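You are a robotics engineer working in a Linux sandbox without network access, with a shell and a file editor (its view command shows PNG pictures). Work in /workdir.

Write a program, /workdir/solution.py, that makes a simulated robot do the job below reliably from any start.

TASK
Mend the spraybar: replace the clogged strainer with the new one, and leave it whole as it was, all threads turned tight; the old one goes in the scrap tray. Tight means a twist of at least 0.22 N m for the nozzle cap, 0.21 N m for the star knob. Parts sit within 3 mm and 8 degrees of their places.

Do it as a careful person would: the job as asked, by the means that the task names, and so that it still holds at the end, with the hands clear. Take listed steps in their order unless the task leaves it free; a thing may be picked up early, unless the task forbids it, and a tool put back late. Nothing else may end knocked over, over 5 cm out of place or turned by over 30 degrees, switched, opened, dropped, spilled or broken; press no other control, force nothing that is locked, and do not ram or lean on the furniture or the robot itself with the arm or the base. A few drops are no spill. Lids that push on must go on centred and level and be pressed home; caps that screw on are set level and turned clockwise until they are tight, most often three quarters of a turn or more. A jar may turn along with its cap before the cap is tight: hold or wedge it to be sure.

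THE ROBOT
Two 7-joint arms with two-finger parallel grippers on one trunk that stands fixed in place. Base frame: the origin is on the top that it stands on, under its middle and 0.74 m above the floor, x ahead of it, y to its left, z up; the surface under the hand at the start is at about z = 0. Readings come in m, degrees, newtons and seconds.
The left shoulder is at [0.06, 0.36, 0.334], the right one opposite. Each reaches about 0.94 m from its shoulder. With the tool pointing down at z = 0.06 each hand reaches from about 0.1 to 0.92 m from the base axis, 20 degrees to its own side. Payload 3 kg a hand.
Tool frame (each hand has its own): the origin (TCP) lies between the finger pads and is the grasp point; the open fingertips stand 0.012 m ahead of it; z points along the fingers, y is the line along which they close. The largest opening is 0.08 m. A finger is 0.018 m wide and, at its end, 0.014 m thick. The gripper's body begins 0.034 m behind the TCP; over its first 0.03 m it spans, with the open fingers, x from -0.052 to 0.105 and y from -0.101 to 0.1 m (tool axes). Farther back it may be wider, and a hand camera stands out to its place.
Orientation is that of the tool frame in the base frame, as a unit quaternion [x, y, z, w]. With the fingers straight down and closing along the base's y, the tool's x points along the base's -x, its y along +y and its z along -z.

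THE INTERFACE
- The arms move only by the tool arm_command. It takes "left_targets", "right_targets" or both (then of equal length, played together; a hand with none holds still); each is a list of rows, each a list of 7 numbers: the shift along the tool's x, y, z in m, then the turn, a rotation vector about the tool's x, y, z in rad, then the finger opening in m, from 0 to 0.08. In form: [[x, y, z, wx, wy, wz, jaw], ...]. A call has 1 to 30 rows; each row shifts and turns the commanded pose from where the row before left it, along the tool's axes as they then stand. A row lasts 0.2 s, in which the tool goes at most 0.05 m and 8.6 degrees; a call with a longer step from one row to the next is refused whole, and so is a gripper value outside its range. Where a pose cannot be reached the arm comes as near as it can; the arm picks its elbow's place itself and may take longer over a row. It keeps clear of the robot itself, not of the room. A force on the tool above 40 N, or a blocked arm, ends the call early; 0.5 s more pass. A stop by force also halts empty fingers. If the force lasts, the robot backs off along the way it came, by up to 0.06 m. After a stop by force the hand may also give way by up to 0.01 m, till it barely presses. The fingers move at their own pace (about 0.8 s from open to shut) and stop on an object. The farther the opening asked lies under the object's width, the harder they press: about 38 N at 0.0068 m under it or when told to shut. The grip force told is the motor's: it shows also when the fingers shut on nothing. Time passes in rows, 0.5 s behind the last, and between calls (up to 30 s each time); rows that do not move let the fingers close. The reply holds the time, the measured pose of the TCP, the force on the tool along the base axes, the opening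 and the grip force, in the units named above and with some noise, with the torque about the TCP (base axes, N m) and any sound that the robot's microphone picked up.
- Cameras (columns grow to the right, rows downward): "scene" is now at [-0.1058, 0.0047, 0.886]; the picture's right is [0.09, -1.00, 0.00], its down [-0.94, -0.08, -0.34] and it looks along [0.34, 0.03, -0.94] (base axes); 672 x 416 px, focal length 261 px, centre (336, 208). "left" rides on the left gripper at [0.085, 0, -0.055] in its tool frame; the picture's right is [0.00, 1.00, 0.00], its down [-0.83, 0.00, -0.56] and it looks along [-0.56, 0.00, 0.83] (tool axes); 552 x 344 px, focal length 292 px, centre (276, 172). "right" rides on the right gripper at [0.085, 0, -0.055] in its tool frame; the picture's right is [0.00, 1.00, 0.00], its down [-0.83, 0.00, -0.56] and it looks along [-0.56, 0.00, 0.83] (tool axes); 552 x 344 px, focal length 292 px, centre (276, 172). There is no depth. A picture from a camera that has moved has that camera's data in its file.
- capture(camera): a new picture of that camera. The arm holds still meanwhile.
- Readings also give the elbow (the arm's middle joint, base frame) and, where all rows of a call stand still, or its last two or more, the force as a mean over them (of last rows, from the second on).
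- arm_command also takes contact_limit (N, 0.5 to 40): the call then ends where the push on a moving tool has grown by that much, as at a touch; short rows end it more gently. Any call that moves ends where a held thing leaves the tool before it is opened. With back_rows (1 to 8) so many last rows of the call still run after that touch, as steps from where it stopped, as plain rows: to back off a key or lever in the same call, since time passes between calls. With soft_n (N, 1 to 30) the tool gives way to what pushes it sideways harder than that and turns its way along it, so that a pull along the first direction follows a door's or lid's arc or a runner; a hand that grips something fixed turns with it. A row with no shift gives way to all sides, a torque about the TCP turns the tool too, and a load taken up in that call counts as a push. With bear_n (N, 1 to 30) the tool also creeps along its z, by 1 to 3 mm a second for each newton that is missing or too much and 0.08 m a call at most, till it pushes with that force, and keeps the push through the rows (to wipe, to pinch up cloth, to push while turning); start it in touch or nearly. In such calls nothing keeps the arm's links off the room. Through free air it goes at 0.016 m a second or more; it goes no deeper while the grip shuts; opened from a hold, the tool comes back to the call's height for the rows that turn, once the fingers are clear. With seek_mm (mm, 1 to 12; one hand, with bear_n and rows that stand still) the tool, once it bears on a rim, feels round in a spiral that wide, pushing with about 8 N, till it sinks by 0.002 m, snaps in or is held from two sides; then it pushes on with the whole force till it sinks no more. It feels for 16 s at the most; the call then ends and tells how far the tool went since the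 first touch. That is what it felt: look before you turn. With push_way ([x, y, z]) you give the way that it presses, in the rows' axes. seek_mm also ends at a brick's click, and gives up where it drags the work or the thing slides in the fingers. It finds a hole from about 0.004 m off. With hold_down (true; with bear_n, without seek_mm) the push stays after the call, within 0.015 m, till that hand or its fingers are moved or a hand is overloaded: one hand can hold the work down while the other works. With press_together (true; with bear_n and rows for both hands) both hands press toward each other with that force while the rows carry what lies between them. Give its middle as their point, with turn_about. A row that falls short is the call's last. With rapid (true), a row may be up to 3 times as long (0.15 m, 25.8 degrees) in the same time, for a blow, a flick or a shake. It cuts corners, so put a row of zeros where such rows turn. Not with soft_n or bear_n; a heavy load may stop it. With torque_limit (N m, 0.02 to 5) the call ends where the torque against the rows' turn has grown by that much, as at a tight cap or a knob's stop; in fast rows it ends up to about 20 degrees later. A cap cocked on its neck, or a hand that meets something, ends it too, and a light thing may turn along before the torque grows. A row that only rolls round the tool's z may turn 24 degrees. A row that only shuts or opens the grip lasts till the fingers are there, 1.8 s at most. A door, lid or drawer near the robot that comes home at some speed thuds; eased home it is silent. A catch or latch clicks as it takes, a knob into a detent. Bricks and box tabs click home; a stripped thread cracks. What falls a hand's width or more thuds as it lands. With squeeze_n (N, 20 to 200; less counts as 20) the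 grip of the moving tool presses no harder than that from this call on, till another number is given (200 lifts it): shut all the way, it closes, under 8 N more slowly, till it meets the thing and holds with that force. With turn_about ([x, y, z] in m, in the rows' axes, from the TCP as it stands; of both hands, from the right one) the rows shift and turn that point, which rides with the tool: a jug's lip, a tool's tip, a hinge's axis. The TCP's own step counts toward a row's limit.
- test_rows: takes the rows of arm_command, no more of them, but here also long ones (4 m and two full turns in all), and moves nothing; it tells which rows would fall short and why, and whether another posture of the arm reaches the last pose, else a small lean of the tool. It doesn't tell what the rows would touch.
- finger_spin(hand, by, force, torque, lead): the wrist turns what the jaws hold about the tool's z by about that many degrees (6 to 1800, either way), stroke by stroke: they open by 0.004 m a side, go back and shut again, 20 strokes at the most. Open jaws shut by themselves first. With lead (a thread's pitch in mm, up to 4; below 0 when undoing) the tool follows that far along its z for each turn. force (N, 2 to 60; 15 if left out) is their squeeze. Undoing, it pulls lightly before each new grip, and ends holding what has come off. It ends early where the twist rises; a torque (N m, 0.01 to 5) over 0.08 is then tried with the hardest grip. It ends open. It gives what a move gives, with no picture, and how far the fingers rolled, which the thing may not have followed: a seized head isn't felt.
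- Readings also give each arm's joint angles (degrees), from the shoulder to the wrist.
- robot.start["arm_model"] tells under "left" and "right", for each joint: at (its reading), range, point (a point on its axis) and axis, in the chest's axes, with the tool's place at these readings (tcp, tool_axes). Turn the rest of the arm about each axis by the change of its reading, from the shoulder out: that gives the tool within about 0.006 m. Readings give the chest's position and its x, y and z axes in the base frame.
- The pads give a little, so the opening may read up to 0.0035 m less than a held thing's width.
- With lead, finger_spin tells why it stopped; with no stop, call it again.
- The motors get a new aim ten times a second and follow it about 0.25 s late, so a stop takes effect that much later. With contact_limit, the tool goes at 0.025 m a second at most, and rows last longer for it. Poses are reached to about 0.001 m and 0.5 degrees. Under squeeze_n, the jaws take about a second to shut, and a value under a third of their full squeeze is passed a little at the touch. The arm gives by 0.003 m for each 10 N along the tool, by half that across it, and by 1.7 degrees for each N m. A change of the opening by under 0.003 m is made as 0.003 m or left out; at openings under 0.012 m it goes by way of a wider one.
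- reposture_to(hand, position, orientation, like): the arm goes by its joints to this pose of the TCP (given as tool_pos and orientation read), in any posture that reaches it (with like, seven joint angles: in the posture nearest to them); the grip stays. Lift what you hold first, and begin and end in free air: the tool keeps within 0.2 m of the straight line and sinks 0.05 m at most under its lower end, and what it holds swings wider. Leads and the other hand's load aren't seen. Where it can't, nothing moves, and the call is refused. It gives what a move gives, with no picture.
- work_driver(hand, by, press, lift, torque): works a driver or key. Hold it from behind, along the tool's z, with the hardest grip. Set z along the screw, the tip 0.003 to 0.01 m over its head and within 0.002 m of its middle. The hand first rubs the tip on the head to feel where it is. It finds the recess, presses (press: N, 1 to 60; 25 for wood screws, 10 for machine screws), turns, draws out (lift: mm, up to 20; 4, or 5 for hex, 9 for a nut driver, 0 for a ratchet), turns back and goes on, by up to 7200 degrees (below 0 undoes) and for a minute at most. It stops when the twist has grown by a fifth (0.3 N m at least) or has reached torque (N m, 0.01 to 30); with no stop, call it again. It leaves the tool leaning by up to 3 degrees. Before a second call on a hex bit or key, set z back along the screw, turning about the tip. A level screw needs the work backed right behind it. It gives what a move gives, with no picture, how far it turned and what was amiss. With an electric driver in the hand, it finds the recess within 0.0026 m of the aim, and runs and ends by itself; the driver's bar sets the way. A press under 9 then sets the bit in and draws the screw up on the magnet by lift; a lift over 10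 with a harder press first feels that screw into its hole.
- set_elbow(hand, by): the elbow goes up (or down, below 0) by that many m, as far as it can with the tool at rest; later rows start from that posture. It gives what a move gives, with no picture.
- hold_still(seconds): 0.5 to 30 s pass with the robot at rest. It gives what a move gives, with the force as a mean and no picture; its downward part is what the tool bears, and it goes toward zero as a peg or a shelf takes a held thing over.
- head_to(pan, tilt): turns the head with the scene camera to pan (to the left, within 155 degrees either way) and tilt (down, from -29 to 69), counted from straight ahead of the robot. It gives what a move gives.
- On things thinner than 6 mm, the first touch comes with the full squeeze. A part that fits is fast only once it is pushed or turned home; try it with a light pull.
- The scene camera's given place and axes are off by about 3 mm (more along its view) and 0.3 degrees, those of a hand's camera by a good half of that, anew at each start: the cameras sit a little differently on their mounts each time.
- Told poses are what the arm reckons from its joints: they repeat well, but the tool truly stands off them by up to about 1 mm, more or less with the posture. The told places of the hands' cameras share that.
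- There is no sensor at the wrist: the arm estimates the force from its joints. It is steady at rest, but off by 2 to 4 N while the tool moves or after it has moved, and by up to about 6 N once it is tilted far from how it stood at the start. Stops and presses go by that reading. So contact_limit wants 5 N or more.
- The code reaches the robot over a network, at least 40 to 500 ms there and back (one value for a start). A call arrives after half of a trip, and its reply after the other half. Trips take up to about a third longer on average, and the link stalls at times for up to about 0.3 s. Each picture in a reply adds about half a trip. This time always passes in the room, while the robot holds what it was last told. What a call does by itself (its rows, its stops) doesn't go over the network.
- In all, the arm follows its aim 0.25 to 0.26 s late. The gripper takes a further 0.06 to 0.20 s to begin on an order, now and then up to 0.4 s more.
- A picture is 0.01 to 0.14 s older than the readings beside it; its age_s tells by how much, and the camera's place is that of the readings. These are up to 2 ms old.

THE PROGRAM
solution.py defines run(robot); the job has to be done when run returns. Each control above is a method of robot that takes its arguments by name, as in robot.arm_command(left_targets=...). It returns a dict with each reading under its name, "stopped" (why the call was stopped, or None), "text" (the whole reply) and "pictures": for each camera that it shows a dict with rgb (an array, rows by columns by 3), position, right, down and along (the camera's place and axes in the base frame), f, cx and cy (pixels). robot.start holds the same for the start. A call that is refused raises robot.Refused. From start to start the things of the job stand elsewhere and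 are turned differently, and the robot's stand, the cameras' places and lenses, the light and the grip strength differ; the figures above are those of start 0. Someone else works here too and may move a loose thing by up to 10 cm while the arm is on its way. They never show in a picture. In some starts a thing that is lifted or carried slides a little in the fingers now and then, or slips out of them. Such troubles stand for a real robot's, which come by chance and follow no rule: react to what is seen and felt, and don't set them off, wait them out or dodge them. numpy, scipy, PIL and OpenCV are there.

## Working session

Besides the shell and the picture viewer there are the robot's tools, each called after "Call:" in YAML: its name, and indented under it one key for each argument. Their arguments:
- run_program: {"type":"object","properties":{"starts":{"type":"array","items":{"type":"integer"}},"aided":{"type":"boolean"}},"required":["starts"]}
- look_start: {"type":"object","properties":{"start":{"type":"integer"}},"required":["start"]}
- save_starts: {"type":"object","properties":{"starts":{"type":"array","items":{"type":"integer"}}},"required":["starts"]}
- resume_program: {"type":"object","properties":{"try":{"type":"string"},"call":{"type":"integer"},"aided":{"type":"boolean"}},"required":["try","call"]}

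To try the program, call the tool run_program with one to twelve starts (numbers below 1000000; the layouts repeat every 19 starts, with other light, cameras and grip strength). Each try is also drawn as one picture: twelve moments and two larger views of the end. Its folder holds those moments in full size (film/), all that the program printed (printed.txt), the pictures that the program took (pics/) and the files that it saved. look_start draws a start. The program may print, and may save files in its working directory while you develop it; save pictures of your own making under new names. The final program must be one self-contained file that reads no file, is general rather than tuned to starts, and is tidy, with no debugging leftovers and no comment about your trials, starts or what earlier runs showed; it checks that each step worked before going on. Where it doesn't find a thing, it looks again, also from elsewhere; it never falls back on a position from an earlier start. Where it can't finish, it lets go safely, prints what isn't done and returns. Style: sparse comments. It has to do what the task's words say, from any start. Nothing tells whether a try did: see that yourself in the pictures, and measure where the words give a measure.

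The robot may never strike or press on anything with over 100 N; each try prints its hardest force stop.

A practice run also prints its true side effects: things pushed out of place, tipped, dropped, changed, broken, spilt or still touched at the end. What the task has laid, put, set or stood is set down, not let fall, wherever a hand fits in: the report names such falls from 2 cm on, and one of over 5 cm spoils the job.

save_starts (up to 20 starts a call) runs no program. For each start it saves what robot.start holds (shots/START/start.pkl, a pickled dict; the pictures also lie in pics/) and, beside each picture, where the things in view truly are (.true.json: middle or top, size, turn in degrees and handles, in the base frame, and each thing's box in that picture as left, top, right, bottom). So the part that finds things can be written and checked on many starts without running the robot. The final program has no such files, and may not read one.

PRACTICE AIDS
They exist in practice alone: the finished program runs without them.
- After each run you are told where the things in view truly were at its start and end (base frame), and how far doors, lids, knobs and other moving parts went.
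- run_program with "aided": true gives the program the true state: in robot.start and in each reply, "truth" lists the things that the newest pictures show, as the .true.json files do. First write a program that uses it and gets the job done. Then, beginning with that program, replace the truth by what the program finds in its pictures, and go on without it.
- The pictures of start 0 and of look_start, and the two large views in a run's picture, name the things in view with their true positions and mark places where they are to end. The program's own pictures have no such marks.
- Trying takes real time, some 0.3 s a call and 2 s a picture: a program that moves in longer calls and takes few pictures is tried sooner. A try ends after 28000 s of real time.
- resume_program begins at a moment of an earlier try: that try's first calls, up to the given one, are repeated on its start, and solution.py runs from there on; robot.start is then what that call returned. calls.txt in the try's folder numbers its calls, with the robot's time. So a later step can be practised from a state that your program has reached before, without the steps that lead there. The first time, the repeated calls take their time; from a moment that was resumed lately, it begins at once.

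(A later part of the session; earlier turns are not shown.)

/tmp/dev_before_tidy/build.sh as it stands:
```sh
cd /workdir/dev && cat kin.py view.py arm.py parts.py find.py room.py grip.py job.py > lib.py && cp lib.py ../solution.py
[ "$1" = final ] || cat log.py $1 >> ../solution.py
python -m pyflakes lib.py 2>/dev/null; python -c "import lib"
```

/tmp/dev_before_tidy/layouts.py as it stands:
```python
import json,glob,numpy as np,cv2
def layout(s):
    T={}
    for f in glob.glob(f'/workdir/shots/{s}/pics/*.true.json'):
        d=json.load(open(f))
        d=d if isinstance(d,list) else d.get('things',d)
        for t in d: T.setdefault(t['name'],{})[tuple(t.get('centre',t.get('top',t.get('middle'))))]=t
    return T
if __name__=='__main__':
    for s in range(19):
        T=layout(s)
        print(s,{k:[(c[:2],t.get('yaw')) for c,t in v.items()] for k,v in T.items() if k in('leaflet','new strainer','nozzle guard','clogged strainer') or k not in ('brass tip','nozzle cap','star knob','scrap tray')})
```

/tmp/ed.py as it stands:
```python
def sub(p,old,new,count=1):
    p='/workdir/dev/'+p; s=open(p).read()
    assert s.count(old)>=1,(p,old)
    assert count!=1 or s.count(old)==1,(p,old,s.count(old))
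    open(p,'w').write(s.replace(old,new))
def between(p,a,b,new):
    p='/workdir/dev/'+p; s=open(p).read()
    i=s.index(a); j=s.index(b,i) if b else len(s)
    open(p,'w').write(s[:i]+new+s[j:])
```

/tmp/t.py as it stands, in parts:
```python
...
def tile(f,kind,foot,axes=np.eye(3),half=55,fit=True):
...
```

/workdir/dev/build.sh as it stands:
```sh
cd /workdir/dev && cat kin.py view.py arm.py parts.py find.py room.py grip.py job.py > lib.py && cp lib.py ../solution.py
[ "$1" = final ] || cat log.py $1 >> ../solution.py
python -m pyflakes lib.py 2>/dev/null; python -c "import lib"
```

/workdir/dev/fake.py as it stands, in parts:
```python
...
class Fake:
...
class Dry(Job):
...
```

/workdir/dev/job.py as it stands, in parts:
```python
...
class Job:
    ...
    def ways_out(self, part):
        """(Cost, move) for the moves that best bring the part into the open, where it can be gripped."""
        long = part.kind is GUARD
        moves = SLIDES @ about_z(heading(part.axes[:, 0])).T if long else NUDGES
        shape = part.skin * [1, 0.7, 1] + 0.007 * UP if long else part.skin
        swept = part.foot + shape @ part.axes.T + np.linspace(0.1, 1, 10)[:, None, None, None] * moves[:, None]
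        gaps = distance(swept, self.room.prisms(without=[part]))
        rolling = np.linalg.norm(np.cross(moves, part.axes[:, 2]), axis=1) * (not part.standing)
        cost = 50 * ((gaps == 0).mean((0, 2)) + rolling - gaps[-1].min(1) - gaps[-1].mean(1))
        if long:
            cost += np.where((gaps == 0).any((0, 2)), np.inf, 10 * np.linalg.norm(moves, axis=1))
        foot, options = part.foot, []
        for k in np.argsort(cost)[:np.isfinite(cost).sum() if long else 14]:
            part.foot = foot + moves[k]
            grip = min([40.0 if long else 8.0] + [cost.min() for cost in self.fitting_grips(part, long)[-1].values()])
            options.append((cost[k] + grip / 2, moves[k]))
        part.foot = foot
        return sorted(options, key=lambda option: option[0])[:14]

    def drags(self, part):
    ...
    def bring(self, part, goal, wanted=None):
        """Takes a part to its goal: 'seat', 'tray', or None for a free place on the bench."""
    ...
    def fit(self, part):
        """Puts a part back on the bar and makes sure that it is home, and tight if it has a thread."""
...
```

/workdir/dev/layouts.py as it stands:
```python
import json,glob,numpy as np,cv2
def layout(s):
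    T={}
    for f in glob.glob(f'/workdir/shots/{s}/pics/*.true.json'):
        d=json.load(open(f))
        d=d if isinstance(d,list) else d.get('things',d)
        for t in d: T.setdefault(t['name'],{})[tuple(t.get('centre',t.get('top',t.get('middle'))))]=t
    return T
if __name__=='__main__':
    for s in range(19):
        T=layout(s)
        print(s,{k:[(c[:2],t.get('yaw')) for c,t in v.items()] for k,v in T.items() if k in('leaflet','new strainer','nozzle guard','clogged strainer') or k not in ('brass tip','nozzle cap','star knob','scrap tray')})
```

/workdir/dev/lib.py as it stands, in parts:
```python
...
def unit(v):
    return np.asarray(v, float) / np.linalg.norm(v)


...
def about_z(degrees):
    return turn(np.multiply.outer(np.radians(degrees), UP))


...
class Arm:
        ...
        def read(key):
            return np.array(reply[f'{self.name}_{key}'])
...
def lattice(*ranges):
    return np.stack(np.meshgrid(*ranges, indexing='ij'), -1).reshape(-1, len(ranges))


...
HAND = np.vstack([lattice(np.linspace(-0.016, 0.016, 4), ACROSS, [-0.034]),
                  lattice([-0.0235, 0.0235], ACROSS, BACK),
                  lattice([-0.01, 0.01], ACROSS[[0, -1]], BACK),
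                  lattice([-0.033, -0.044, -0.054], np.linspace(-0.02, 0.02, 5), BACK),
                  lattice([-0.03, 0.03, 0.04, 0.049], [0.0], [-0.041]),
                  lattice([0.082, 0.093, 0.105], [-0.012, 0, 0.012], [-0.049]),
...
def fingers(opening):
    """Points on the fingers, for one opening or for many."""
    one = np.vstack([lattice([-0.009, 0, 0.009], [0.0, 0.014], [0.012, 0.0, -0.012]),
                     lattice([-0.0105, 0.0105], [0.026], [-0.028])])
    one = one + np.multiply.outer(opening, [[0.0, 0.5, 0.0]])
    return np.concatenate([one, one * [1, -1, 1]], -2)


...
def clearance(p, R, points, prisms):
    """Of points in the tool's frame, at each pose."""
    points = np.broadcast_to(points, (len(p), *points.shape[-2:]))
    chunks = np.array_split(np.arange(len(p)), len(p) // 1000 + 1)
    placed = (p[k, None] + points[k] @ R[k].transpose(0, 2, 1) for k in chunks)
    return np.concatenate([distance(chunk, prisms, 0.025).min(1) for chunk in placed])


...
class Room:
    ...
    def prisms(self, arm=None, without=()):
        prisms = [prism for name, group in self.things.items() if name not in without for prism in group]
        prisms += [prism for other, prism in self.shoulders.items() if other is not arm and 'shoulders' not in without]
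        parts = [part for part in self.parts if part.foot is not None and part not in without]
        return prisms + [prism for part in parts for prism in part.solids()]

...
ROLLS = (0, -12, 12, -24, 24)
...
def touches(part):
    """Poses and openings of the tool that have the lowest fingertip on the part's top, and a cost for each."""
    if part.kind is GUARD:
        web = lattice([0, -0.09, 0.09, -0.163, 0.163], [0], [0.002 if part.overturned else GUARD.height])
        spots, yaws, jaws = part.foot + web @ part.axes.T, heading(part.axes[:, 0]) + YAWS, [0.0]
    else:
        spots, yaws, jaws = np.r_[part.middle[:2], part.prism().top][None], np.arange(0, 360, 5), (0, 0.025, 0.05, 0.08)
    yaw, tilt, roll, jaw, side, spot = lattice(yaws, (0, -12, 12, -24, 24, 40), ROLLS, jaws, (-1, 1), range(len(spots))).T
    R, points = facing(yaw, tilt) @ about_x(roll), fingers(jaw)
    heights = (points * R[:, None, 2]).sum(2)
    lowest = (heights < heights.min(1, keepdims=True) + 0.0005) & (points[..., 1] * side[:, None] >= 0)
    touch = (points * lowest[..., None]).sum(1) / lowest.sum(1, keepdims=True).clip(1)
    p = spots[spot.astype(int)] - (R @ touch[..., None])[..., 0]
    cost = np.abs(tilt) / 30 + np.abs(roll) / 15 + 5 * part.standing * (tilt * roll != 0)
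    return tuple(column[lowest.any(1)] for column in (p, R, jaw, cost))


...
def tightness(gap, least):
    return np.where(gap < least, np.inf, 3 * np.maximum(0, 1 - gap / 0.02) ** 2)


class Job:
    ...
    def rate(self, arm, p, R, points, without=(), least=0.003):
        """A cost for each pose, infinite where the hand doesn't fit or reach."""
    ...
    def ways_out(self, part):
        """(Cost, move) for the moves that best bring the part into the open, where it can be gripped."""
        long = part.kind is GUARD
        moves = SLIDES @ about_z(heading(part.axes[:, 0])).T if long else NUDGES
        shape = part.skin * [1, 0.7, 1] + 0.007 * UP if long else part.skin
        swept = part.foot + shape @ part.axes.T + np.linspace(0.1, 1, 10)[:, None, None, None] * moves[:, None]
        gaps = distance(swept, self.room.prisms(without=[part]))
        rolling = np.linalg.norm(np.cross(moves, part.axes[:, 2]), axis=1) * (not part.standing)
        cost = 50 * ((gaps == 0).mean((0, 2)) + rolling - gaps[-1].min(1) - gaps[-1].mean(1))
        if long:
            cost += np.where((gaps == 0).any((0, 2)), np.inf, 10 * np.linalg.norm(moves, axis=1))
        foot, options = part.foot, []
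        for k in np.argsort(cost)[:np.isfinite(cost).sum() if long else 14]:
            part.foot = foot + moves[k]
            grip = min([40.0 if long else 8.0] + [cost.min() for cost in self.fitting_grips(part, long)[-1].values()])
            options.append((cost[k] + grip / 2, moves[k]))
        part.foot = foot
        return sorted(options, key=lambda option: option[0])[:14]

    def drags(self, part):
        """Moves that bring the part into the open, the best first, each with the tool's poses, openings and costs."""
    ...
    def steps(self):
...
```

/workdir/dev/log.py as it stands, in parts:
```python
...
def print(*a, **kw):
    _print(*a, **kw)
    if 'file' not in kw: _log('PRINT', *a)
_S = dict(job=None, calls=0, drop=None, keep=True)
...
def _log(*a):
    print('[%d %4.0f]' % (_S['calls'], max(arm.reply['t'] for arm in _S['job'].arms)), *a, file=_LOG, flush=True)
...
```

```bash
cd /workdir; export OMP_NUM_THREADS=1; cat > /tmp/e3.py <<'EOF'
exec(open('/tmp/ed.py').read())
sub('job.py', "            cost += np.where((gaps == 0).any((0, 2)), np.inf, 10 * np.linalg.norm(moves, axis=1))\n", "            cost += 6 * (gaps == 0).any(2).sum(0) + 25 * np.linalg.norm(moves, axis=1)\n")
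sub('job.py', "[:np.isfinite(cost).sum() if long else 14]", "[:50 if long else 14]")
sub('grip.py', """    yaw, tilt, roll, jaw, side, spot = lattice(yaws, (0, -12, 12, -24, 24, 40), ROLLS, jaws, (-1, 1), range(len(spots))).T
""", """    options = lattice(yaws, (0, -12, 12, -24, 24, 40), ROLLS, jaws, (-1, 1), range(len(spots)))
    yaw, tilt, roll, jaw, side, spot = options.T
""")
EOF
python /tmp/e3.py; sh dev/build.sh; awk 'length>120 {print FILENAME": "FNR}' dev/lib.py
cd dev; (timeout 560 python /tmp/g1.py 1 6 0 1 2 3 4 5 6 7 8 9 > /tmp/g1a.txt 2>&1 &) ; timeout 560 python /tmp/g1.py 2 6 10 11 12 13 14 15 16 17 18 > /tmp/g1b.txt 2>&1; sleep 15; cat /tmp/g1a.txt /tmp/g1b.txt | grep -v "ok \[\]" | sed 's/array//g'
```

```text
layout 0 leaflet [ 0.01 -0.25] knobs [([-0.26, -0.13]), ([ 0.32, -0.13])]
   [ 0.03 -0.08]   2 ok ['clear right knob', 'clear left knob', 'drag [0.1 0. ] 15s'] 19s
layout 1 leaflet [ 0.04 -0.22] knobs [([-0.22,  0.13]), ([0.08, 0.11])]
   [ 0.06 -0.08]  -7 ok ['drag [ 0.25 -0.03] 8s'] 8s
   [-0.03  0.06]  -2 ok ['clear left knob', 'clear right knob', 'drag [-0.05  0.09] 9s'] 12s
   [0.11 0.07]   9 ok ['clear left knob'] 1s
   [ 0.11 -0.08]  -9 ok ['drag [ 0.05 -0.01] 7s'] 7s
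   [ 0.11 -0.07]  -9 ok ['drag [ 0.15 -0.02] 7s'] 7s
   [-0.07  0.07]   0 ok ['clear left knob', 'clear right knob', 'drag [-0.    0.09] 7s'] 9s
layout 2 leaflet [-0.13 -0.22] knobs [([-0.2 ,  0.13]), ([ 0.2 , -0.13])]
   [-0.03 -0.09]  -2 ok ['clear left knob', 'drag [ 0.1 -0. ] 6s'] 7s
layout 3 leaflet [-0.07 -0.3 ] knobs [([-0.29, -0.13]), ([ 0.21, -0.13])]
   [-0.02  0.07]  -1 ok ['drag [0.   0.02] 3s'] 3s
layout 4 leaflet [ 0.03 -0.33] knobs [([-0.18, -0.13]), ([0.1 , 0.11])]
   [-0.07 -0.06]   2 ok ['drag [ 0.   -0.02] 14s'] 14s
layout 5 leaflet [ 0.08 -0.25] knobs [([-0.21, -0.11]), ([ 0.23, -0.09])]
   [-0.06  0.09]  -3 ok ['drag [ 0.05 -0.  ] 3s'] 3s
   [ 0.01 -0.07]  -1 ok ['clear left knob', 'clear right knob', 'drag [ 0.1 -0. ] 8s'] 11s
   [-0.08  0.09]  -7 ok ['drag [0.05 0.01] 3s'] 3s
layout 10 leaflet [ 0.06 -0.32] knobs [([-0.18,  0.12]), ([ 0.22, -0.12])]
   [-0.03 -0.06]   0 ok ['clear left knob', 'drag [ 0.   -0.02] 21s'] 23s
layout 11 leaflet [ 0.01 -0.18] knobs [([-0.18,  0.12]), ([0.06, 0.14])]
   [-0.06  0.06]  -5 ok ['clear right knob', 'drag [0.   0.02] 7s'] 9s
   [-0.09  0.06]  -3 ok ['clear right knob', 'drag [0.   0.05] 5s'] 7s
   [-0.06  0.06]  -1 ok ['clear right knob', 'drag [0.   0.02] 5s'] 6s
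layout 12 leaflet [-0.07 -0.28] knobs [([-0.21, -0.13]), ([ 0.21, -0.13])]
   [ 0.08 -0.08]  -2 ok ['clear left knob'] 2s
   [-0.04  0.07]   0 ok ['drag [-0.    0.02] 3s'] 3s
layout 13 leaflet [ 0.02 -0.31] knobs [([-0.21,  0.13]), ([0.07, 0.11])]
   [0.07 0.07]   4 ok ['clear left knob'] 1s
layout 14 leaflet [ 0.04 -0.32] knobs [([-0.22, -0.13]), ([ 0.18, -0.13])]
   [-0.12  0.07]   4 TROUBLE no hand fits at the guard ['drag FAIL [0. 0.] 3s'] 3s
   [-0.07 -0.07]   6 ok ['clear right knob'] 1s
   [0.01 0.07]   0 ok ['drag [-0.    0.02] 3s'] 3s
layout 15 leaflet [-0.02 -0.36] knobs [([-0.19, -0.13]), ([0.07, 0.11])]
   [-0.03  0.07]   0 ok ['clear left knob', 'drag [-0.    0.02] 6s'] 7s
layout 16 leaflet [-0.07 -0.24] knobs [([-0.14,  0.12]), ([ 0.26, -0.12])]
   [-0.04 -0.08]   9 ok ['drag [-0.2  -0.03] 10s'] 10s
layout 17 leaflet [-0.1  -0.24] knobs [([-0.19,  0.13]), ([0.13, 0.11])]
   [-0.03 -0.08]  10 ok ['drag [-0.2  -0.03] 6s'] 6s
   [-0.04 -0.08]   7 ok ['drag [-0.2  -0.03] 6s'] 6s
layout 18 leaflet [ 0.08 -0.2 ] knobs [([-0.22, -0.12]), ([-0.04,  0.14])]
```

```bash
cd /workdir/dev; export OMP_NUM_THREADS=1; cat > /tmp/g2.py <<'EOF'
import sys; sys.path.insert(0,'/workdir/dev')
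from fake import *
n=14
r=Fake(n); j=Dry(r); r.job=j; j.robot=r; j.T=layout(n); j.n=n; j.verbose=0; j.strainer=None
for name,f in j.steps()[:3]: f()
j.new.foot=None; g=j.guard; g.mounted=False
print(j.bar)
g.foot=j.bar+j.bar_axes@[-.12,.07,0]; g.axes=j.bar_axes@about_z(4)
for c,m in j.ways_out(g): print(round(c,1),m@j.bar_axes)
p,R,jaw,cost=touches(g); points = np.concatenate([np.tile(HAND, (len(p), 1, 1)), fingers(jaw)], 1)
for arm in j.arms:
    c=j.rate(arm,p,R,points,[g],.002); print(arm.name,np.isfinite(c).sum(), np.isfinite(tightness(clearance(p,R,points,j.room.prisms(arm,[g])),.002)).sum(), np.unique(p[np.isfinite(c)].round(1),axis=0))
for move,p,R,jaw,costs in j.drags(g): print(move@j.bar_axes,[(np.isfinite(c).sum(),c.min().round(1)) for c in costs.values()])
EOF
python /tmp/g2.py
```

```text
[0.21 0.   0.  ]
20.9 [0.15 0.01 0.  ]
22.5 [0.2   0.014 0.   ]
27.0 [0.1   0.007 0.   ]
31.7 [ 0.201 -0.006  0.   ]
31.8 [0.249 0.017 0.   ]
33.3 [ 0.251 -0.003  0.   ]
37.9 [0.148 0.03  0.   ]
39.6 [0.146 0.06  0.   ]
41.6 [0.301 0.001 0.   ]
42.0 [0.299 0.021 0.   ]
42.9 [0.098 0.027 0.   ]
47.2 [0.198 0.034 0.   ]
48.0 [0.196 0.064 0.   ]
50.1 [0.248 0.037 0.   ]
right 27 111 [[ 0.1 -0.1  0. ]
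 [ 0.1 -0.   0. ]
 [ 0.1  0.1  0. ]
 [ 0.2 -0.1  0. ]]
left 43 87 [[ 0.1 -0.2  0. ]
 [ 0.1 -0.1  0. ]
 [ 0.1  0.   0. ]
 [ 0.1  0.1  0. ]
 [ 0.2 -0.2  0. ]
 [ 0.2 -0.1  0. ]]
[0.1   0.007 0.   ] [(np.int64(1), np.float64(38.0)), (np.int64(0), np.float64(inf))]
[0.098 0.027 0.   ] [(np.int64(1), np.float64(53.1)), (np.int64(0), np.float64(inf))]
[0.15 0.01 0.  ] [(np.int64(0), np.float64(inf)), (np.int64(0), np.float64(inf))]
[0.2   0.014 0.   ] [(np.int64(0), np.float64(inf)), (np.int64(0), np.float64(inf))]
[ 0.201 -0.006  0.   ] [(np.int64(0), np.float64(inf)), (np.int64(0), np.float64(inf))]
[0.249 0.017 0.   ] [(np.int64(0), np.float64(inf)), (np.int64(0), np.float64(inf))]
[ 0.251 -0.003  0.   ] [(np.int64(0), np.float64(inf)), (np.int64(0), np.float64(inf))]
[0.148 0.03  0.   ] [(np.int64(0), np.float64(inf)), (np.int64(0), np.float64(inf))]
[0.146 0.06  0.   ] [(np.int64(0), np.float64(inf)), (np.int64(0), np.float64(inf))]
[0.301 0.001 0.   ] [(np.int64(0), np.float64(inf)), (np.int64(0), np.float64(inf))]
[0.299 0.021 0.   ] [(np.int64(0), np.float64(inf)), (np.int64(0), np.float64(inf))]
[0.198 0.034 0.   ] [(np.int64(0), np.float64(inf)), (np.int64(0), np.float64(inf))]
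[0.196 0.064 0.   ] [(np.int64(0), np.float64(inf)), (np.int64(0), np.float64(inf))]
[0.248 0.037 0.   ] [(np.int64(0), np.float64(inf)), (np.int64(0), np.float64(inf))]
```

```bash
cd /workdir; export OMP_NUM_THREADS=1; cat > /tmp/e4.py <<'EOF'
exec(open('/tmp/ed.py').read())
sub('job.py', """        return sorted(options, key=lambda option: option[0])[:14]
""", """        options = sorted(options, key=lambda option: option[0])[:14]
        return options + [(cost + 15, 0.04 * unit(move)) for cost, move in options[:3]]
""")
EOF
python /tmp/e4.py; cat > dev/x_guard.py <<'EOF'
def PLAN(job, steps):
    def off():
        _S['drop'] = job.rng.uniform(0.05, 0.4); job.bring(job.guard, None); _S['drop'] = None
    def on(drop):
        _S['drop'] = job.rng.uniform(0.55, 0.9) if drop else None
        _log('== FIT'); job.fit(job.guard); _S['drop'] = None
    return steps[:4] + [('on', partial(on, True))] + [('off', off), ('on', partial(on, False)), ('off0', partial(job.bring, job.guard, None)), ('on', partial(on, True))] * 2
EOF
sh dev/build.sh x_guard.py; cd dev; python /tmp/g2.py | tail -17 | head -6
```

```text
[0.1   0.007 0.   ] [(np.int64(1), np.float64(38.0)), (np.int64(0), np.float64(inf))]
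[0.04  0.003 0.   ] [(np.int64(3), np.float64(39.8)), (np.int64(7), np.float64(40.6))]
[0.04  0.003 0.   ] [(np.int64(3), np.float64(41.4)), (np.int64(7), np.float64(42.2))]
[0.04  0.003 0.   ] [(np.int64(3), np.float64(45.9)), (np.int64(7), np.float64(46.7))]
[0.098 0.027 0.   ] [(np.int64(1), np.float64(53.1)), (np.int64(0), np.float64(inf))]
[0.15 0.01 0.  ] [(np.int64(0), np.float64(inf)), (np.int64(0), np.float64(inf))]
```

Call:
run_program:
  starts: [1,2,11,16,17,18,14,0]
  aided: true

```text
start 1: the program ran to its end; ended at 2399 s after 905 calls; force stops 1, the hardest at 40 N; side effects: none; picture: runs/055_start1/film.png
truly, at the start (base frame, m): brass tip middle [0.31, 0.235, 0.09], turned -90.0 degrees; new strainer middle [0.236, 0.432, 0.017], turned -127.0 degrees; brass tip middle [0.31, 0.145, 0.09], turned -90.0 degrees; brass tip middle [0.31, 0.055, 0.09], turned -90.0 degrees; brass tip middle [0.31, -0.035, 0.09], turned -90.0 degrees; nozzle guard middle [0.31, 0.1, 0.089], turned -90.0 degrees; star knob middle [0.31, 0.288, 0.105], turned -90.0 degrees; star knob middle [0.31, -0.088, 0.105], turned -90.0 degrees; scrap tray top [0.31, -0.235, 0.004], turned -90.0 degrees; leaflet middle [0.523, 0.137, 0.133], turned -101.0 degrees; strainer block middle [0.3, 0.39, 0.015], turned -90.0 degrees; scrap tray middle [0.31, -0.235, 0.014], turned -90.0 degrees
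truly, at the end (base frame, m): brass tip middle [0.31, 0.235, 0.09], turned -90.0 degrees; new strainer middle [0.209, 0.426, 0.009], turned 126.0 degrees; brass tip middle [0.31, 0.145, 0.09], turned -90.0 degrees; brass tip middle [0.31, 0.055, 0.09], turned -90.0 degrees; brass tip middle [0.31, -0.035, 0.09], turned -90.0 degrees; nozzle guard middle [0.429, 0.064, 0.007], turned -86.0 degrees; nozzle cap middle [0.31, 0.235, 0.075], turned -90.0 degrees; nozzle cap middle [0.31, 0.145, 0.075], turned -90.0 degrees; nozzle cap middle [0.31, 0.055, 0.075], turned -90.0 degrees; nozzle cap middle [0.31, -0.035, 0.075], turned -89.0 degrees; star knob middle [0.201, 0.199, 0.009], turned 60.0 degrees; star knob middle [0.201, 0.02, 0.009], turned -92.0 degrees; scrap tray top [0.309, -0.262, 0.004], turned -99.0 degrees; scrap tray middle [0.309, -0.262, 0.014], turned -99.0 degrees
the guard slipped out
the guard slipped out
the guard slipped out
the guard slipped out
the guard slipped out
Stopped: no hand fits at the guard. Not done: on; off0; on

start 2: the program ran to its end; ended at 770 s after 254 calls; force stops 0; side effects: none; picture: runs/055_start2/film.png
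truly, at the start (base frame, m): new strainer middle [0.268, 0.469, 0.017], turned -134.0 degrees; nozzle guard middle [0.31, 0.1, 0.089], turned -90.0 degrees; star knob middle [0.31, 0.288, 0.105], turned -90.0 degrees; star knob middle [0.31, -0.088, 0.105], turned -90.0 degrees; scrap tray top [0.31, -0.235, 0.004], turned -90.0 degrees; leaflet middle [0.529, -0.025, 0.133], turned -96.0 degrees; strainer block middle [0.3, 0.39, 0.015], turned -90.0 degrees; scrap tray middle [0.31, -0.235, 0.014], turned -90.0 degrees; penetrating oil can middle [0.74, -0.45, 0.099], turned -96.0 degrees; thread tape box middle [0.74, 0.62, 0.045], turned -86.0 degrees
truly, at the end (base frame, m): brass tip middle [0.31, 0.235, 0.09], turned -90.0 degrees; new strainer middle [0.268, 0.469, 0.017], turned -134.0 degrees; brass tip middle [0.31, 0.145, 0.09], turned -90.0 degrees; brass tip middle [0.31, 0.055, 0.09], turned -90.0 degrees; brass tip middle [0.31, -0.035, 0.09], turned -90.0 degrees; nozzle guard middle [0.373, -0.051, 0.024], turned -87.0 degrees; nozzle cap middle [0.31, 0.235, 0.075], turned -90.0 degrees; nozzle cap middle [0.31, 0.145, 0.075], turned -90.0 degrees; nozzle cap middle [0.31, 0.055, 0.075], turned -90.0 degrees; nozzle cap middle [0.31, -0.035, 0.075], turned -90.0 degrees; star knob middle [0.18, 0.22, 0.009], turned 38.0 degrees; star knob middle [0.182, -0.08, 0.009], turned -81.0 degrees; scrap tray top [0.309, -0.235, 0.004], turned -91.0 degrees; scrap tray middle [0.309, -0.235, 0.014], turned -91.0 degrees; leaflet middle [0.54, -0.024, 0.133], turned -94.0 degrees
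the guard slipped out
Stopped: no room for the guard. Not done: on; off; on; off0; on; off; on; off0; on

start 11: the program ran to its end; ended at 642 s after 185 calls; force stops 0; side effects: none; picture: runs/055_start11/film.png
truly, at the start (base frame, m): brass tip middle [0.26, 0.235, 0.09], turned -90.0 degrees; new strainer middle [0.233, 0.361, 0.009], turned 89.0 degrees; brass tip middle [0.26, 0.145, 0.09], turned -90.0 degrees; brass tip middle [0.26, 0.055, 0.09], turned -90.0 degrees; brass tip middle [0.26, -0.035, 0.09], turned -90.0 degrees; nozzle guard middle [0.26, 0.1, 0.089], turned -90.0 degrees; star knob middle [0.26, 0.288, 0.105], turned -90.0 degrees; star knob middle [0.26, -0.088, 0.105], turned -90.0 degrees; penetrating oil can middle [0.69, -0.45, 0.099], turned -96.0 degrees; leaflet middle [0.439, 0.115, 0.133], turned -100.0 degrees; thread tape box middle [0.69, 0.62, 0.045], turned -86.0 degrees; strainer block middle [0.174, 0.324, 0.015], turned -104.0 degrees
truly, at the end (base frame, m): brass tip middle [0.26, 0.235, 0.09], turned -90.0 degrees; brass tip middle [0.26, 0.145, 0.09], turned -90.0 degrees; brass tip middle [0.26, 0.055, 0.09], turned -90.0 degrees; brass tip middle [0.26, -0.035, 0.09], turned -90.0 degrees; nozzle guard middle [0.342, 0.03, 0.007], turned -89.0 degrees; nozzle cap middle [0.26, 0.235, 0.075], turned -90.0 degrees; nozzle cap middle [0.26, 0.145, 0.075], turned -90.0 degrees; nozzle cap middle [0.26, 0.055, 0.075], turned -90.0 degrees; nozzle cap middle [0.26, -0.035, 0.075], turned -90.0 degrees; star knob middle [0.139, -0.08, 0.009], turned -69.0 degrees; scrap tray top [0.26, -0.235, 0.004], turned -90.0 degrees; scrap tray middle [0.26, -0.235, 0.014], turned -90.0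 degrees; leaflet middle [0.486, 0.114, 0.133], turned -87.0 degrees
the guard slipped out
Stopped: no hand fits at the guard. Not done: on; off; on; off0; on; off; on; off0; on

start 16: the program ran to its end; ended at 1144 s after 487 calls; force stops 1, the hardest at 40 N; side effects: none; picture: runs/055_start16/film.png
truly, at the start (base frame, m): new strainer middle [0.198, 0.191, 0.017], turned 49.0 degrees; brass tip middle [0.26, -0.045, 0.09], turned -90.0 degrees; nozzle guard middle [0.26, 0.0, 0.089], turned -90.0 degrees; star knob middle [0.26, 0.188, 0.105], turned -90.0 degrees; star knob middle [0.26, -0.188, 0.105], turned -90.0 degrees; scrap tray top [0.26, -0.335, 0.004], turned -90.0 degrees; leaflet middle [0.501, -0.066, 0.133], turned -75.0 degrees
truly, at the end (base frame, m): brass tip middle [0.26, 0.135, 0.09], turned -90.0 degrees; new strainer middle [0.198, 0.191, 0.017], turned 49.0 degrees; brass tip middle [0.26, 0.045, 0.09], turned -90.0 degrees; brass tip middle [0.26, -0.045, 0.09], turned -90.0 degrees; brass tip middle [0.26, -0.135, 0.09], turned -90.0 degrees; nozzle guard middle [0.337, 0.109, 0.007], turned -86.0 degrees; nozzle cap middle [0.26, 0.135, 0.075], turned -90.0 degrees; nozzle cap middle [0.26, 0.045, 0.075], turned -90.0 degrees; nozzle cap middle [0.26, -0.045, 0.075], turned -90.0 degrees; nozzle cap middle [0.26, -0.135, 0.075], turned -90.0 degrees; star knob middle [0.456, 0.258, 0.016], turned -64.0 degrees; star knob middle [0.14, -0.14, 0.009], turned -79.0 degrees; scrap tray top [0.26, -0.335, 0.004], turned -90.0 degrees; leaflet middle [0.552, -0.067, 0.133], turned -90.0 degrees; scrap tray middle [0.26, -0.335, 0.014], turned -90.0 degrees
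the guard slipped out
the guard slipped out
the guard slipped out
Stopped: no room for the guard. Not done: on; off; on; off0; on

start 17: the program ran to its end; ended at 750 s after 250 calls; force stops 1, the hardest at 40 N; side effects: none; picture: runs/055_start17/film.png
truly, at the start (base frame, m): new strainer middle [0.362, 0.009, 0.017], turned -93.0 degrees; brass tip middle [0.31, 0.095, 0.09], turned -90.0 degrees; brass tip middle [0.31, 0.005, 0.09], turned -90.0 degrees; brass tip middle [0.31, -0.085, 0.09], turned -90.0 degrees; nozzle guard middle [0.31, 0.05, 0.089], turned -90.0 degrees; star knob middle [0.31, 0.238, 0.105], turned -90.0 degrees; star knob middle [0.31, -0.138, 0.105], turned -90.0 degrees; scrap tray top [0.31, -0.285, 0.004], turned -90.0 degrees; leaflet middle [0.544, -0.046, 0.133], turned -80.0 degrees; scrap tray middle [0.31, -0.285, 0.014], turned -90.0 degrees; penetrating oil can middle [0.74, -0.5, 0.099], turned -96.0 degrees; strainer block middle [0.3, 0.34, 0.015], turned -90.0 degrees
truly, at the end (base frame, m): 
the guard slipped out
Stopped: no room for the guard. Not done: on; off; on; off0; on; off; on; off0; on

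start 18: the program ran to its end; ended at 1063 s after 400 calls; force stops 0; side effects: none; picture: runs/055_start18/film.png
truly, at the start (base frame, m): brass tip middle [0.26, 0.065, 0.09], turned -90.0 degrees; nozzle guard middle [0.26, 0.2, 0.089], turned -90.0 degrees; star knob middle [0.26, 0.388, 0.105], turned -90.0 degrees; star knob middle [0.26, 0.012, 0.105], turned -90.0 degrees; leaflet middle [0.457, 0.281, 0.133], turned -78.0 degrees; strainer block middle [0.25, 0.49, 0.015], turned -90.0 degrees
truly, at the end (base frame, m): brass tip middle [0.26, 0.245, 0.09], turned -90.0 degrees; brass tip middle [0.26, 0.155, 0.09], turned -90.0 degrees; brass tip middle [0.26, 0.065, 0.09], turned -90.0 degrees; nozzle guard middle [0.335, 0.101, 0.007], turned -84.0 degrees; nozzle cap middle [0.26, 0.335, 0.075], turned -91.0 degrees; nozzle cap middle [0.26, 0.245, 0.075], turned -90.0 degrees; nozzle cap middle [0.26, 0.155, 0.075], turned -90.0 degrees; nozzle cap middle [0.26, 0.065, 0.075], turned -90.0 degrees; star knob middle [0.141, 0.18, 0.009], turned 81.0 degrees; star knob middle [0.48, -0.1, 0.009], turned 97.0 degrees; scrap tray top [0.257, -0.136, 0.004], turned -89.0 degrees; scrap tray middle [0.257, -0.136, 0.014], turned -89.0 degrees; penetrating oil can middle [0.69, -0.35, 0.099], turned -96.0 degrees
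the guard slipped out
the guard slipped out
Stopped: no room for the guard. Not done: on; off0; on; off; on; off0; on

start 14: the program ran to its end; ended at 1235 s after 602 calls; force stops 0; side effects: none; picture: runs/055_start14/film.png
truly, at the start (base frame, m): brass tip middle [0.21, 0.135, 0.09], turned -90.0 degrees; new strainer middle [0.108, 0.258, 0.017], turned -23.0 degrees; brass tip middle [0.21, 0.045, 0.09], turned -90.0 degrees; brass tip middle [0.21, -0.045, 0.09], turned -90.0 degrees; brass tip middle [0.21, -0.135, 0.09], turned -90.0 degrees; nozzle guard middle [0.21, 0.0, 0.089], turned -90.0 degrees; star knob middle [0.21, 0.188, 0.105], turned -90.0 degrees; star knob middle [0.21, -0.188, 0.105], turned -90.0 degrees; scrap tray top [0.21, -0.335, 0.004], turned -90.0 degrees; penetrating oil can middle [0.64, -0.55, 0.099], turned -96.0 degrees; leaflet middle [0.525, 0.039, 0.133], turned -102.0 degrees; scrap tray middle [0.21, -0.335, 0.014], turned -90.0 degrees
truly, at the end (base frame, m): brass tip middle [0.21, 0.135, 0.09], turned -90.0 degrees; new strainer middle [0.108, 0.258, 0.017], turned -23.0 degrees; brass tip middle [0.21, 0.045, 0.09], turned -90.0 degrees; brass tip middle [0.21, -0.045, 0.09], turned -90.0 degrees; brass tip middle [0.21, -0.135, 0.09], turned -90.0 degrees; nozzle guard middle [0.21, -0.001, 0.089], turned -90.0 degrees; nozzle cap middle [0.21, 0.045, 0.075], turned -90.0 degrees; nozzle cap middle [0.21, -0.045, 0.075], turned -90.0 degrees; star knob middle [0.36, 0.207, 0.009], turned 42.0 degrees; star knob middle [0.385, -0.332, 0.009], turned -22.0 degrees; scrap tray top [0.21, -0.335, 0.004], turned -90.0 degrees; leaflet middle [0.525, 0.039, 0.133], turned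 -102.0 degrees; strainer block middle [0.2, 0.29, 0.015], turned -90.0 degrees
the guard slipped out
the guard slipped out
the guard slipped out
the guard slipped out
the guard slipped out

start 0: the program ran to its end; ended at 910 s after 277 calls; force stops 0; side effects: none; picture: runs/055_start0/film.png
truly, at the start (base frame, m): new strainer middle [0.202, 0.363, 0.017], turned 37.0 degrees; nozzle guard middle [0.21, 0.0, 0.089], turned -90.0 degrees; star knob middle [0.21, 0.188, 0.105], turned -90.0 degrees; star knob middle [0.21, -0.188, 0.105], turned -90.0 degrees; scrap tray top [0.21, -0.335, 0.004], turned -90.0 degrees; leaflet middle [0.454, 0.014, 0.133], turned -78.0 degrees; penetrating oil can middle [0.64, -0.55, 0.099], turned -96.0 degrees
truly, at the end (base frame, m): new strainer middle [0.202, 0.363, 0.017], turned 37.0 degrees; brass tip middle [0.21, -0.045, 0.09], turned -90.0 degrees; brass tip middle [0.21, -0.135, 0.09], turned -90.0 degrees; nozzle guard middle [0.324, -0.186, 0.051], turned -41.0 degrees; nozzle cap middle [0.21, 0.135, 0.075], turned -90.0 degrees; nozzle cap middle [0.21, 0.045, 0.075], turned -90.0 degrees; nozzle cap middle [0.21, -0.045, 0.075], turned -90.0 degrees; nozzle cap middle [0.21, -0.135, 0.075], turned -90.0 degrees; star knob middle [0.321, 0.28, 0.009], turned -38.0 degrees; star knob middle [0.32, -0.22, 0.009], turned -40.0 degrees; scrap tray top [0.21, -0.335, 0.004], turned -90.0 degrees; leaflet middle [0.455, 0.015, 0.133], turned -78.0 degrees; strainer block middle [0.2, 0.29, 0.015], turned -90.0 degrees
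the guard slipped out
Stopped: the guard was not found. Not done: on; off; on; off0; on; off; on; off0; on
```

```bash
cd /workdir; for s in 2 11 17 0; do echo "=== $s"; sed -n '/DROPPED/,$p' runs/055_start$s/log.txt | cut -c1-175 | grep -av "gauge\|spot tray\|spot block" | head -40; done
```

```text
=== 2
[156  546] DROPPED guard [ 0.3628 -0.0806  0.1467]
[156  553] PRINT the guard slipped out
[167  572] spot_guard True [ 0.406 -0.094  0.   ] yaw 87.6 err [-0.1  1.6  0. ] lean 0/0
[167  572] hover guard None
[176  596] spot_guard True [ 0.407 -0.094  0.   ] yaw 87.7 err [-0.6  1.8  0. ] lean 0/0
[176  596] hover guard None
[178  615] hover left knob ('r [0.421 0.32  0.052] yaw 150 tilt 0 roll -0', 'jaw 0.043', '', '')
[179  615] spot left knob True [0.42 0.32 0.  ] err [ 0.4 -0.5  0. ] lean 0/0
[196  629] hold left knob r [0.179 0.221 0.03 ] yaw 150 tilt -0 roll -0 op 0.0307 dz -0.3 err [-0.  -0.4  1.1] lean 0/0
[205  639] spot left knob True [0.18 0.22 0.  ] err [-0.4 -0.4  0. ] lean 0/0
[205  639] hover guard None
[210  655]    ! follow move ['stopped in row 11 (right hand): the force on the tool changed by as much as was asked; the']
[220  670] spot_guard True [ 0.407 -0.074  0.   ] yaw 87.5 err [0.1 0.5 0. ] lean 0/0
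[220  670] DRAG guard True
[220  670] hover guard None
[225  702]    ! follow move ['right hand out of reach, approached as far as the arm can: row 30 (row 30: the arm is stre']
[236  731] spot_guard True [0.426 0.205 0.   ] yaw 87.5 err [-0.8  1.   0. ] lean 0/0
[236  731] DRAG guard True
[238  749] hover guard ('r [0.431 0.34  0.049] yaw 87 tilt 0 roll 0', 'jaw 0.057', 'TIGHT', 'relay')
[239  749] spot guard True [0.425 0.206 0.   ] err [ 0.  -0.1  0. ] lean 0/0
[248  758] hold guard r [0.432 0.341 0.031] yaw 87 tilt -0 roll 0 op 0.0497 dz 7.2 err [ 1.1 -0.5  0.8] lean 2/2
[248  758] PRINT Stopped: no room for the guard. Not done: on; off; on; off0; on; off; on; off0; on
[251  758]    ! follow go ['stopped in row 25 (right hand): the held thing left the tool; the commanded pose is now th']
[254  770] cpu 82 s
=== 11
[163  569] DROPPED guard [0.3337 0.0353 0.2497]
[163  578] PRINT the guard slipped out
[173  594] spot_guard True [0.343 0.031 0.   ] yaw 90.8 err [-1.4 -0.5  0. ] lean 0/0
[173  594] hover guard None
[182  617] spot_guard True [0.342 0.03  0.   ] yaw 90.7 err [-0.3 -0.2  0. ] lean 0/0
[182  617] hover guard None
[182  617] DRAG guard False
[182  617] PRINT Stopped: no hand fits at the guard. Not done: on; off; on; off0; on; off; on; off0; on
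[185  642] cpu 44 s
=== 17
[162  564] DROPPED guard [ 0.3444 -0.1257  0.1384]
[162  572] PRINT the guard slipped out
[172  586] spot_guard True [ 0.42  -0.122  0.   ] yaw 96.4 err [-0.4  0.7  0. ] lean 0/180
[172  586] hover guard None
[181  610] spot_guard True [ 0.42  -0.122  0.   ] yaw 96.6 err [-0.   1.3  0. ] lean 0/180
[181  610] hover guard None
[183  627] hover new strainer ('r [0.366 0.006 0.072] yaw -0 tilt 25 roll -0', 'jaw 0.033', '', '')
[184  627] spot new strainer True [ 0.33  -0.01   0.007] err [ 0.3  1.1 -0.2] lean 82/81
[186  630] hover new strainer ('r [ 0.362 -0.005  0.057] yaw 17 tilt 25 roll 11', 'jaw 0.029', 'TIGHT', '')
[187  630] spot new strainer True [ 0.331 -0.01   0.007] err [ 0.   1.3 -0.2] lean 82/81
[196  639] hold new strainer r [ 0.362 -0.004  0.036] yaw 19 tilt 25 roll 11 op 0.0202 dz -9.7 err [-0.4  0.   0.7] lean 82/82
[206  651] hold new strainer r [ 0.16  -0.038  0.057] yaw -130 tilt -44 roll 0 op 0.0202 dz -9.4 err [0.7 0.5 0.3] lean 13/12
[212  659] lowered new strainer short by -4.8
[215  661] spot new strainer True [ 0.162 -0.038  0.   ] err [-0.8 -1.   0. ] lean 0/0
[215  661] hover guard None
[219  686]    ! follow move ['stopped in row 8 (right hand): the force on the tool changed by as much as was asked; the ']
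[220  688]    ! follow drag ['stopped in row 1 (right hand): the force on the tool passed its limit at 40 N (the reading']
[231  709] spot_guard True [ 0.44  -0.268  0.   ] yaw 95.9 err [0.3 1.4 0. ] lean 0/180
[231  709] DRAG guard True
[234  729] hover guard ('r [ 0.445 -0.319  0.048] yaw -84 tilt -0 roll -0', 'jaw 0.057', 'TIGHT', 'relay')
[235  729] spot guard True [ 0.44  -0.271  0.   ] err [-0.3  3.6  0. ] lean 0/180
[244  739] hold guard r [ 0.444 -0.321  0.03 ] yaw -84 tilt -0 roll -0 op 0.0498 dz -0.1 err [ 0.   4.  -0.9] lean 1/180
[244  739] PRINT Stopped: no room for the guard. Not done: on; off; on; off0; on; off; on; off0; on
[245  739]    ! follow move ['stopped in row 6 (right hand): the force on the tool changed by as much as was asked; the ']
[250  750] cpu 69 s
=== 0
[160  562] DROPPED guard [ 0.3405 -0.1688  0.1873]
[160  568] PRINT the guard slipped out
[171  585] spot_guard False
[180  613] spot_guard False
[189  642] spot_guard False
[199  672] spot_guard False
[214  718] spot_guard False
[223  744] spot_guard False
[232  771] spot_guard False
[235  788] spot_guard False
[244  803] spot_guard False
[253  828] spot_guard False
[256  846] spot_guard False
[265  866] spot_guard False
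[274  891] spot_guard False
[274  891] PRINT Stopped: the guard was not found. Not done: on; off; on; off0; on; off; on; off0; on
[277  910] cpu 166 s
```

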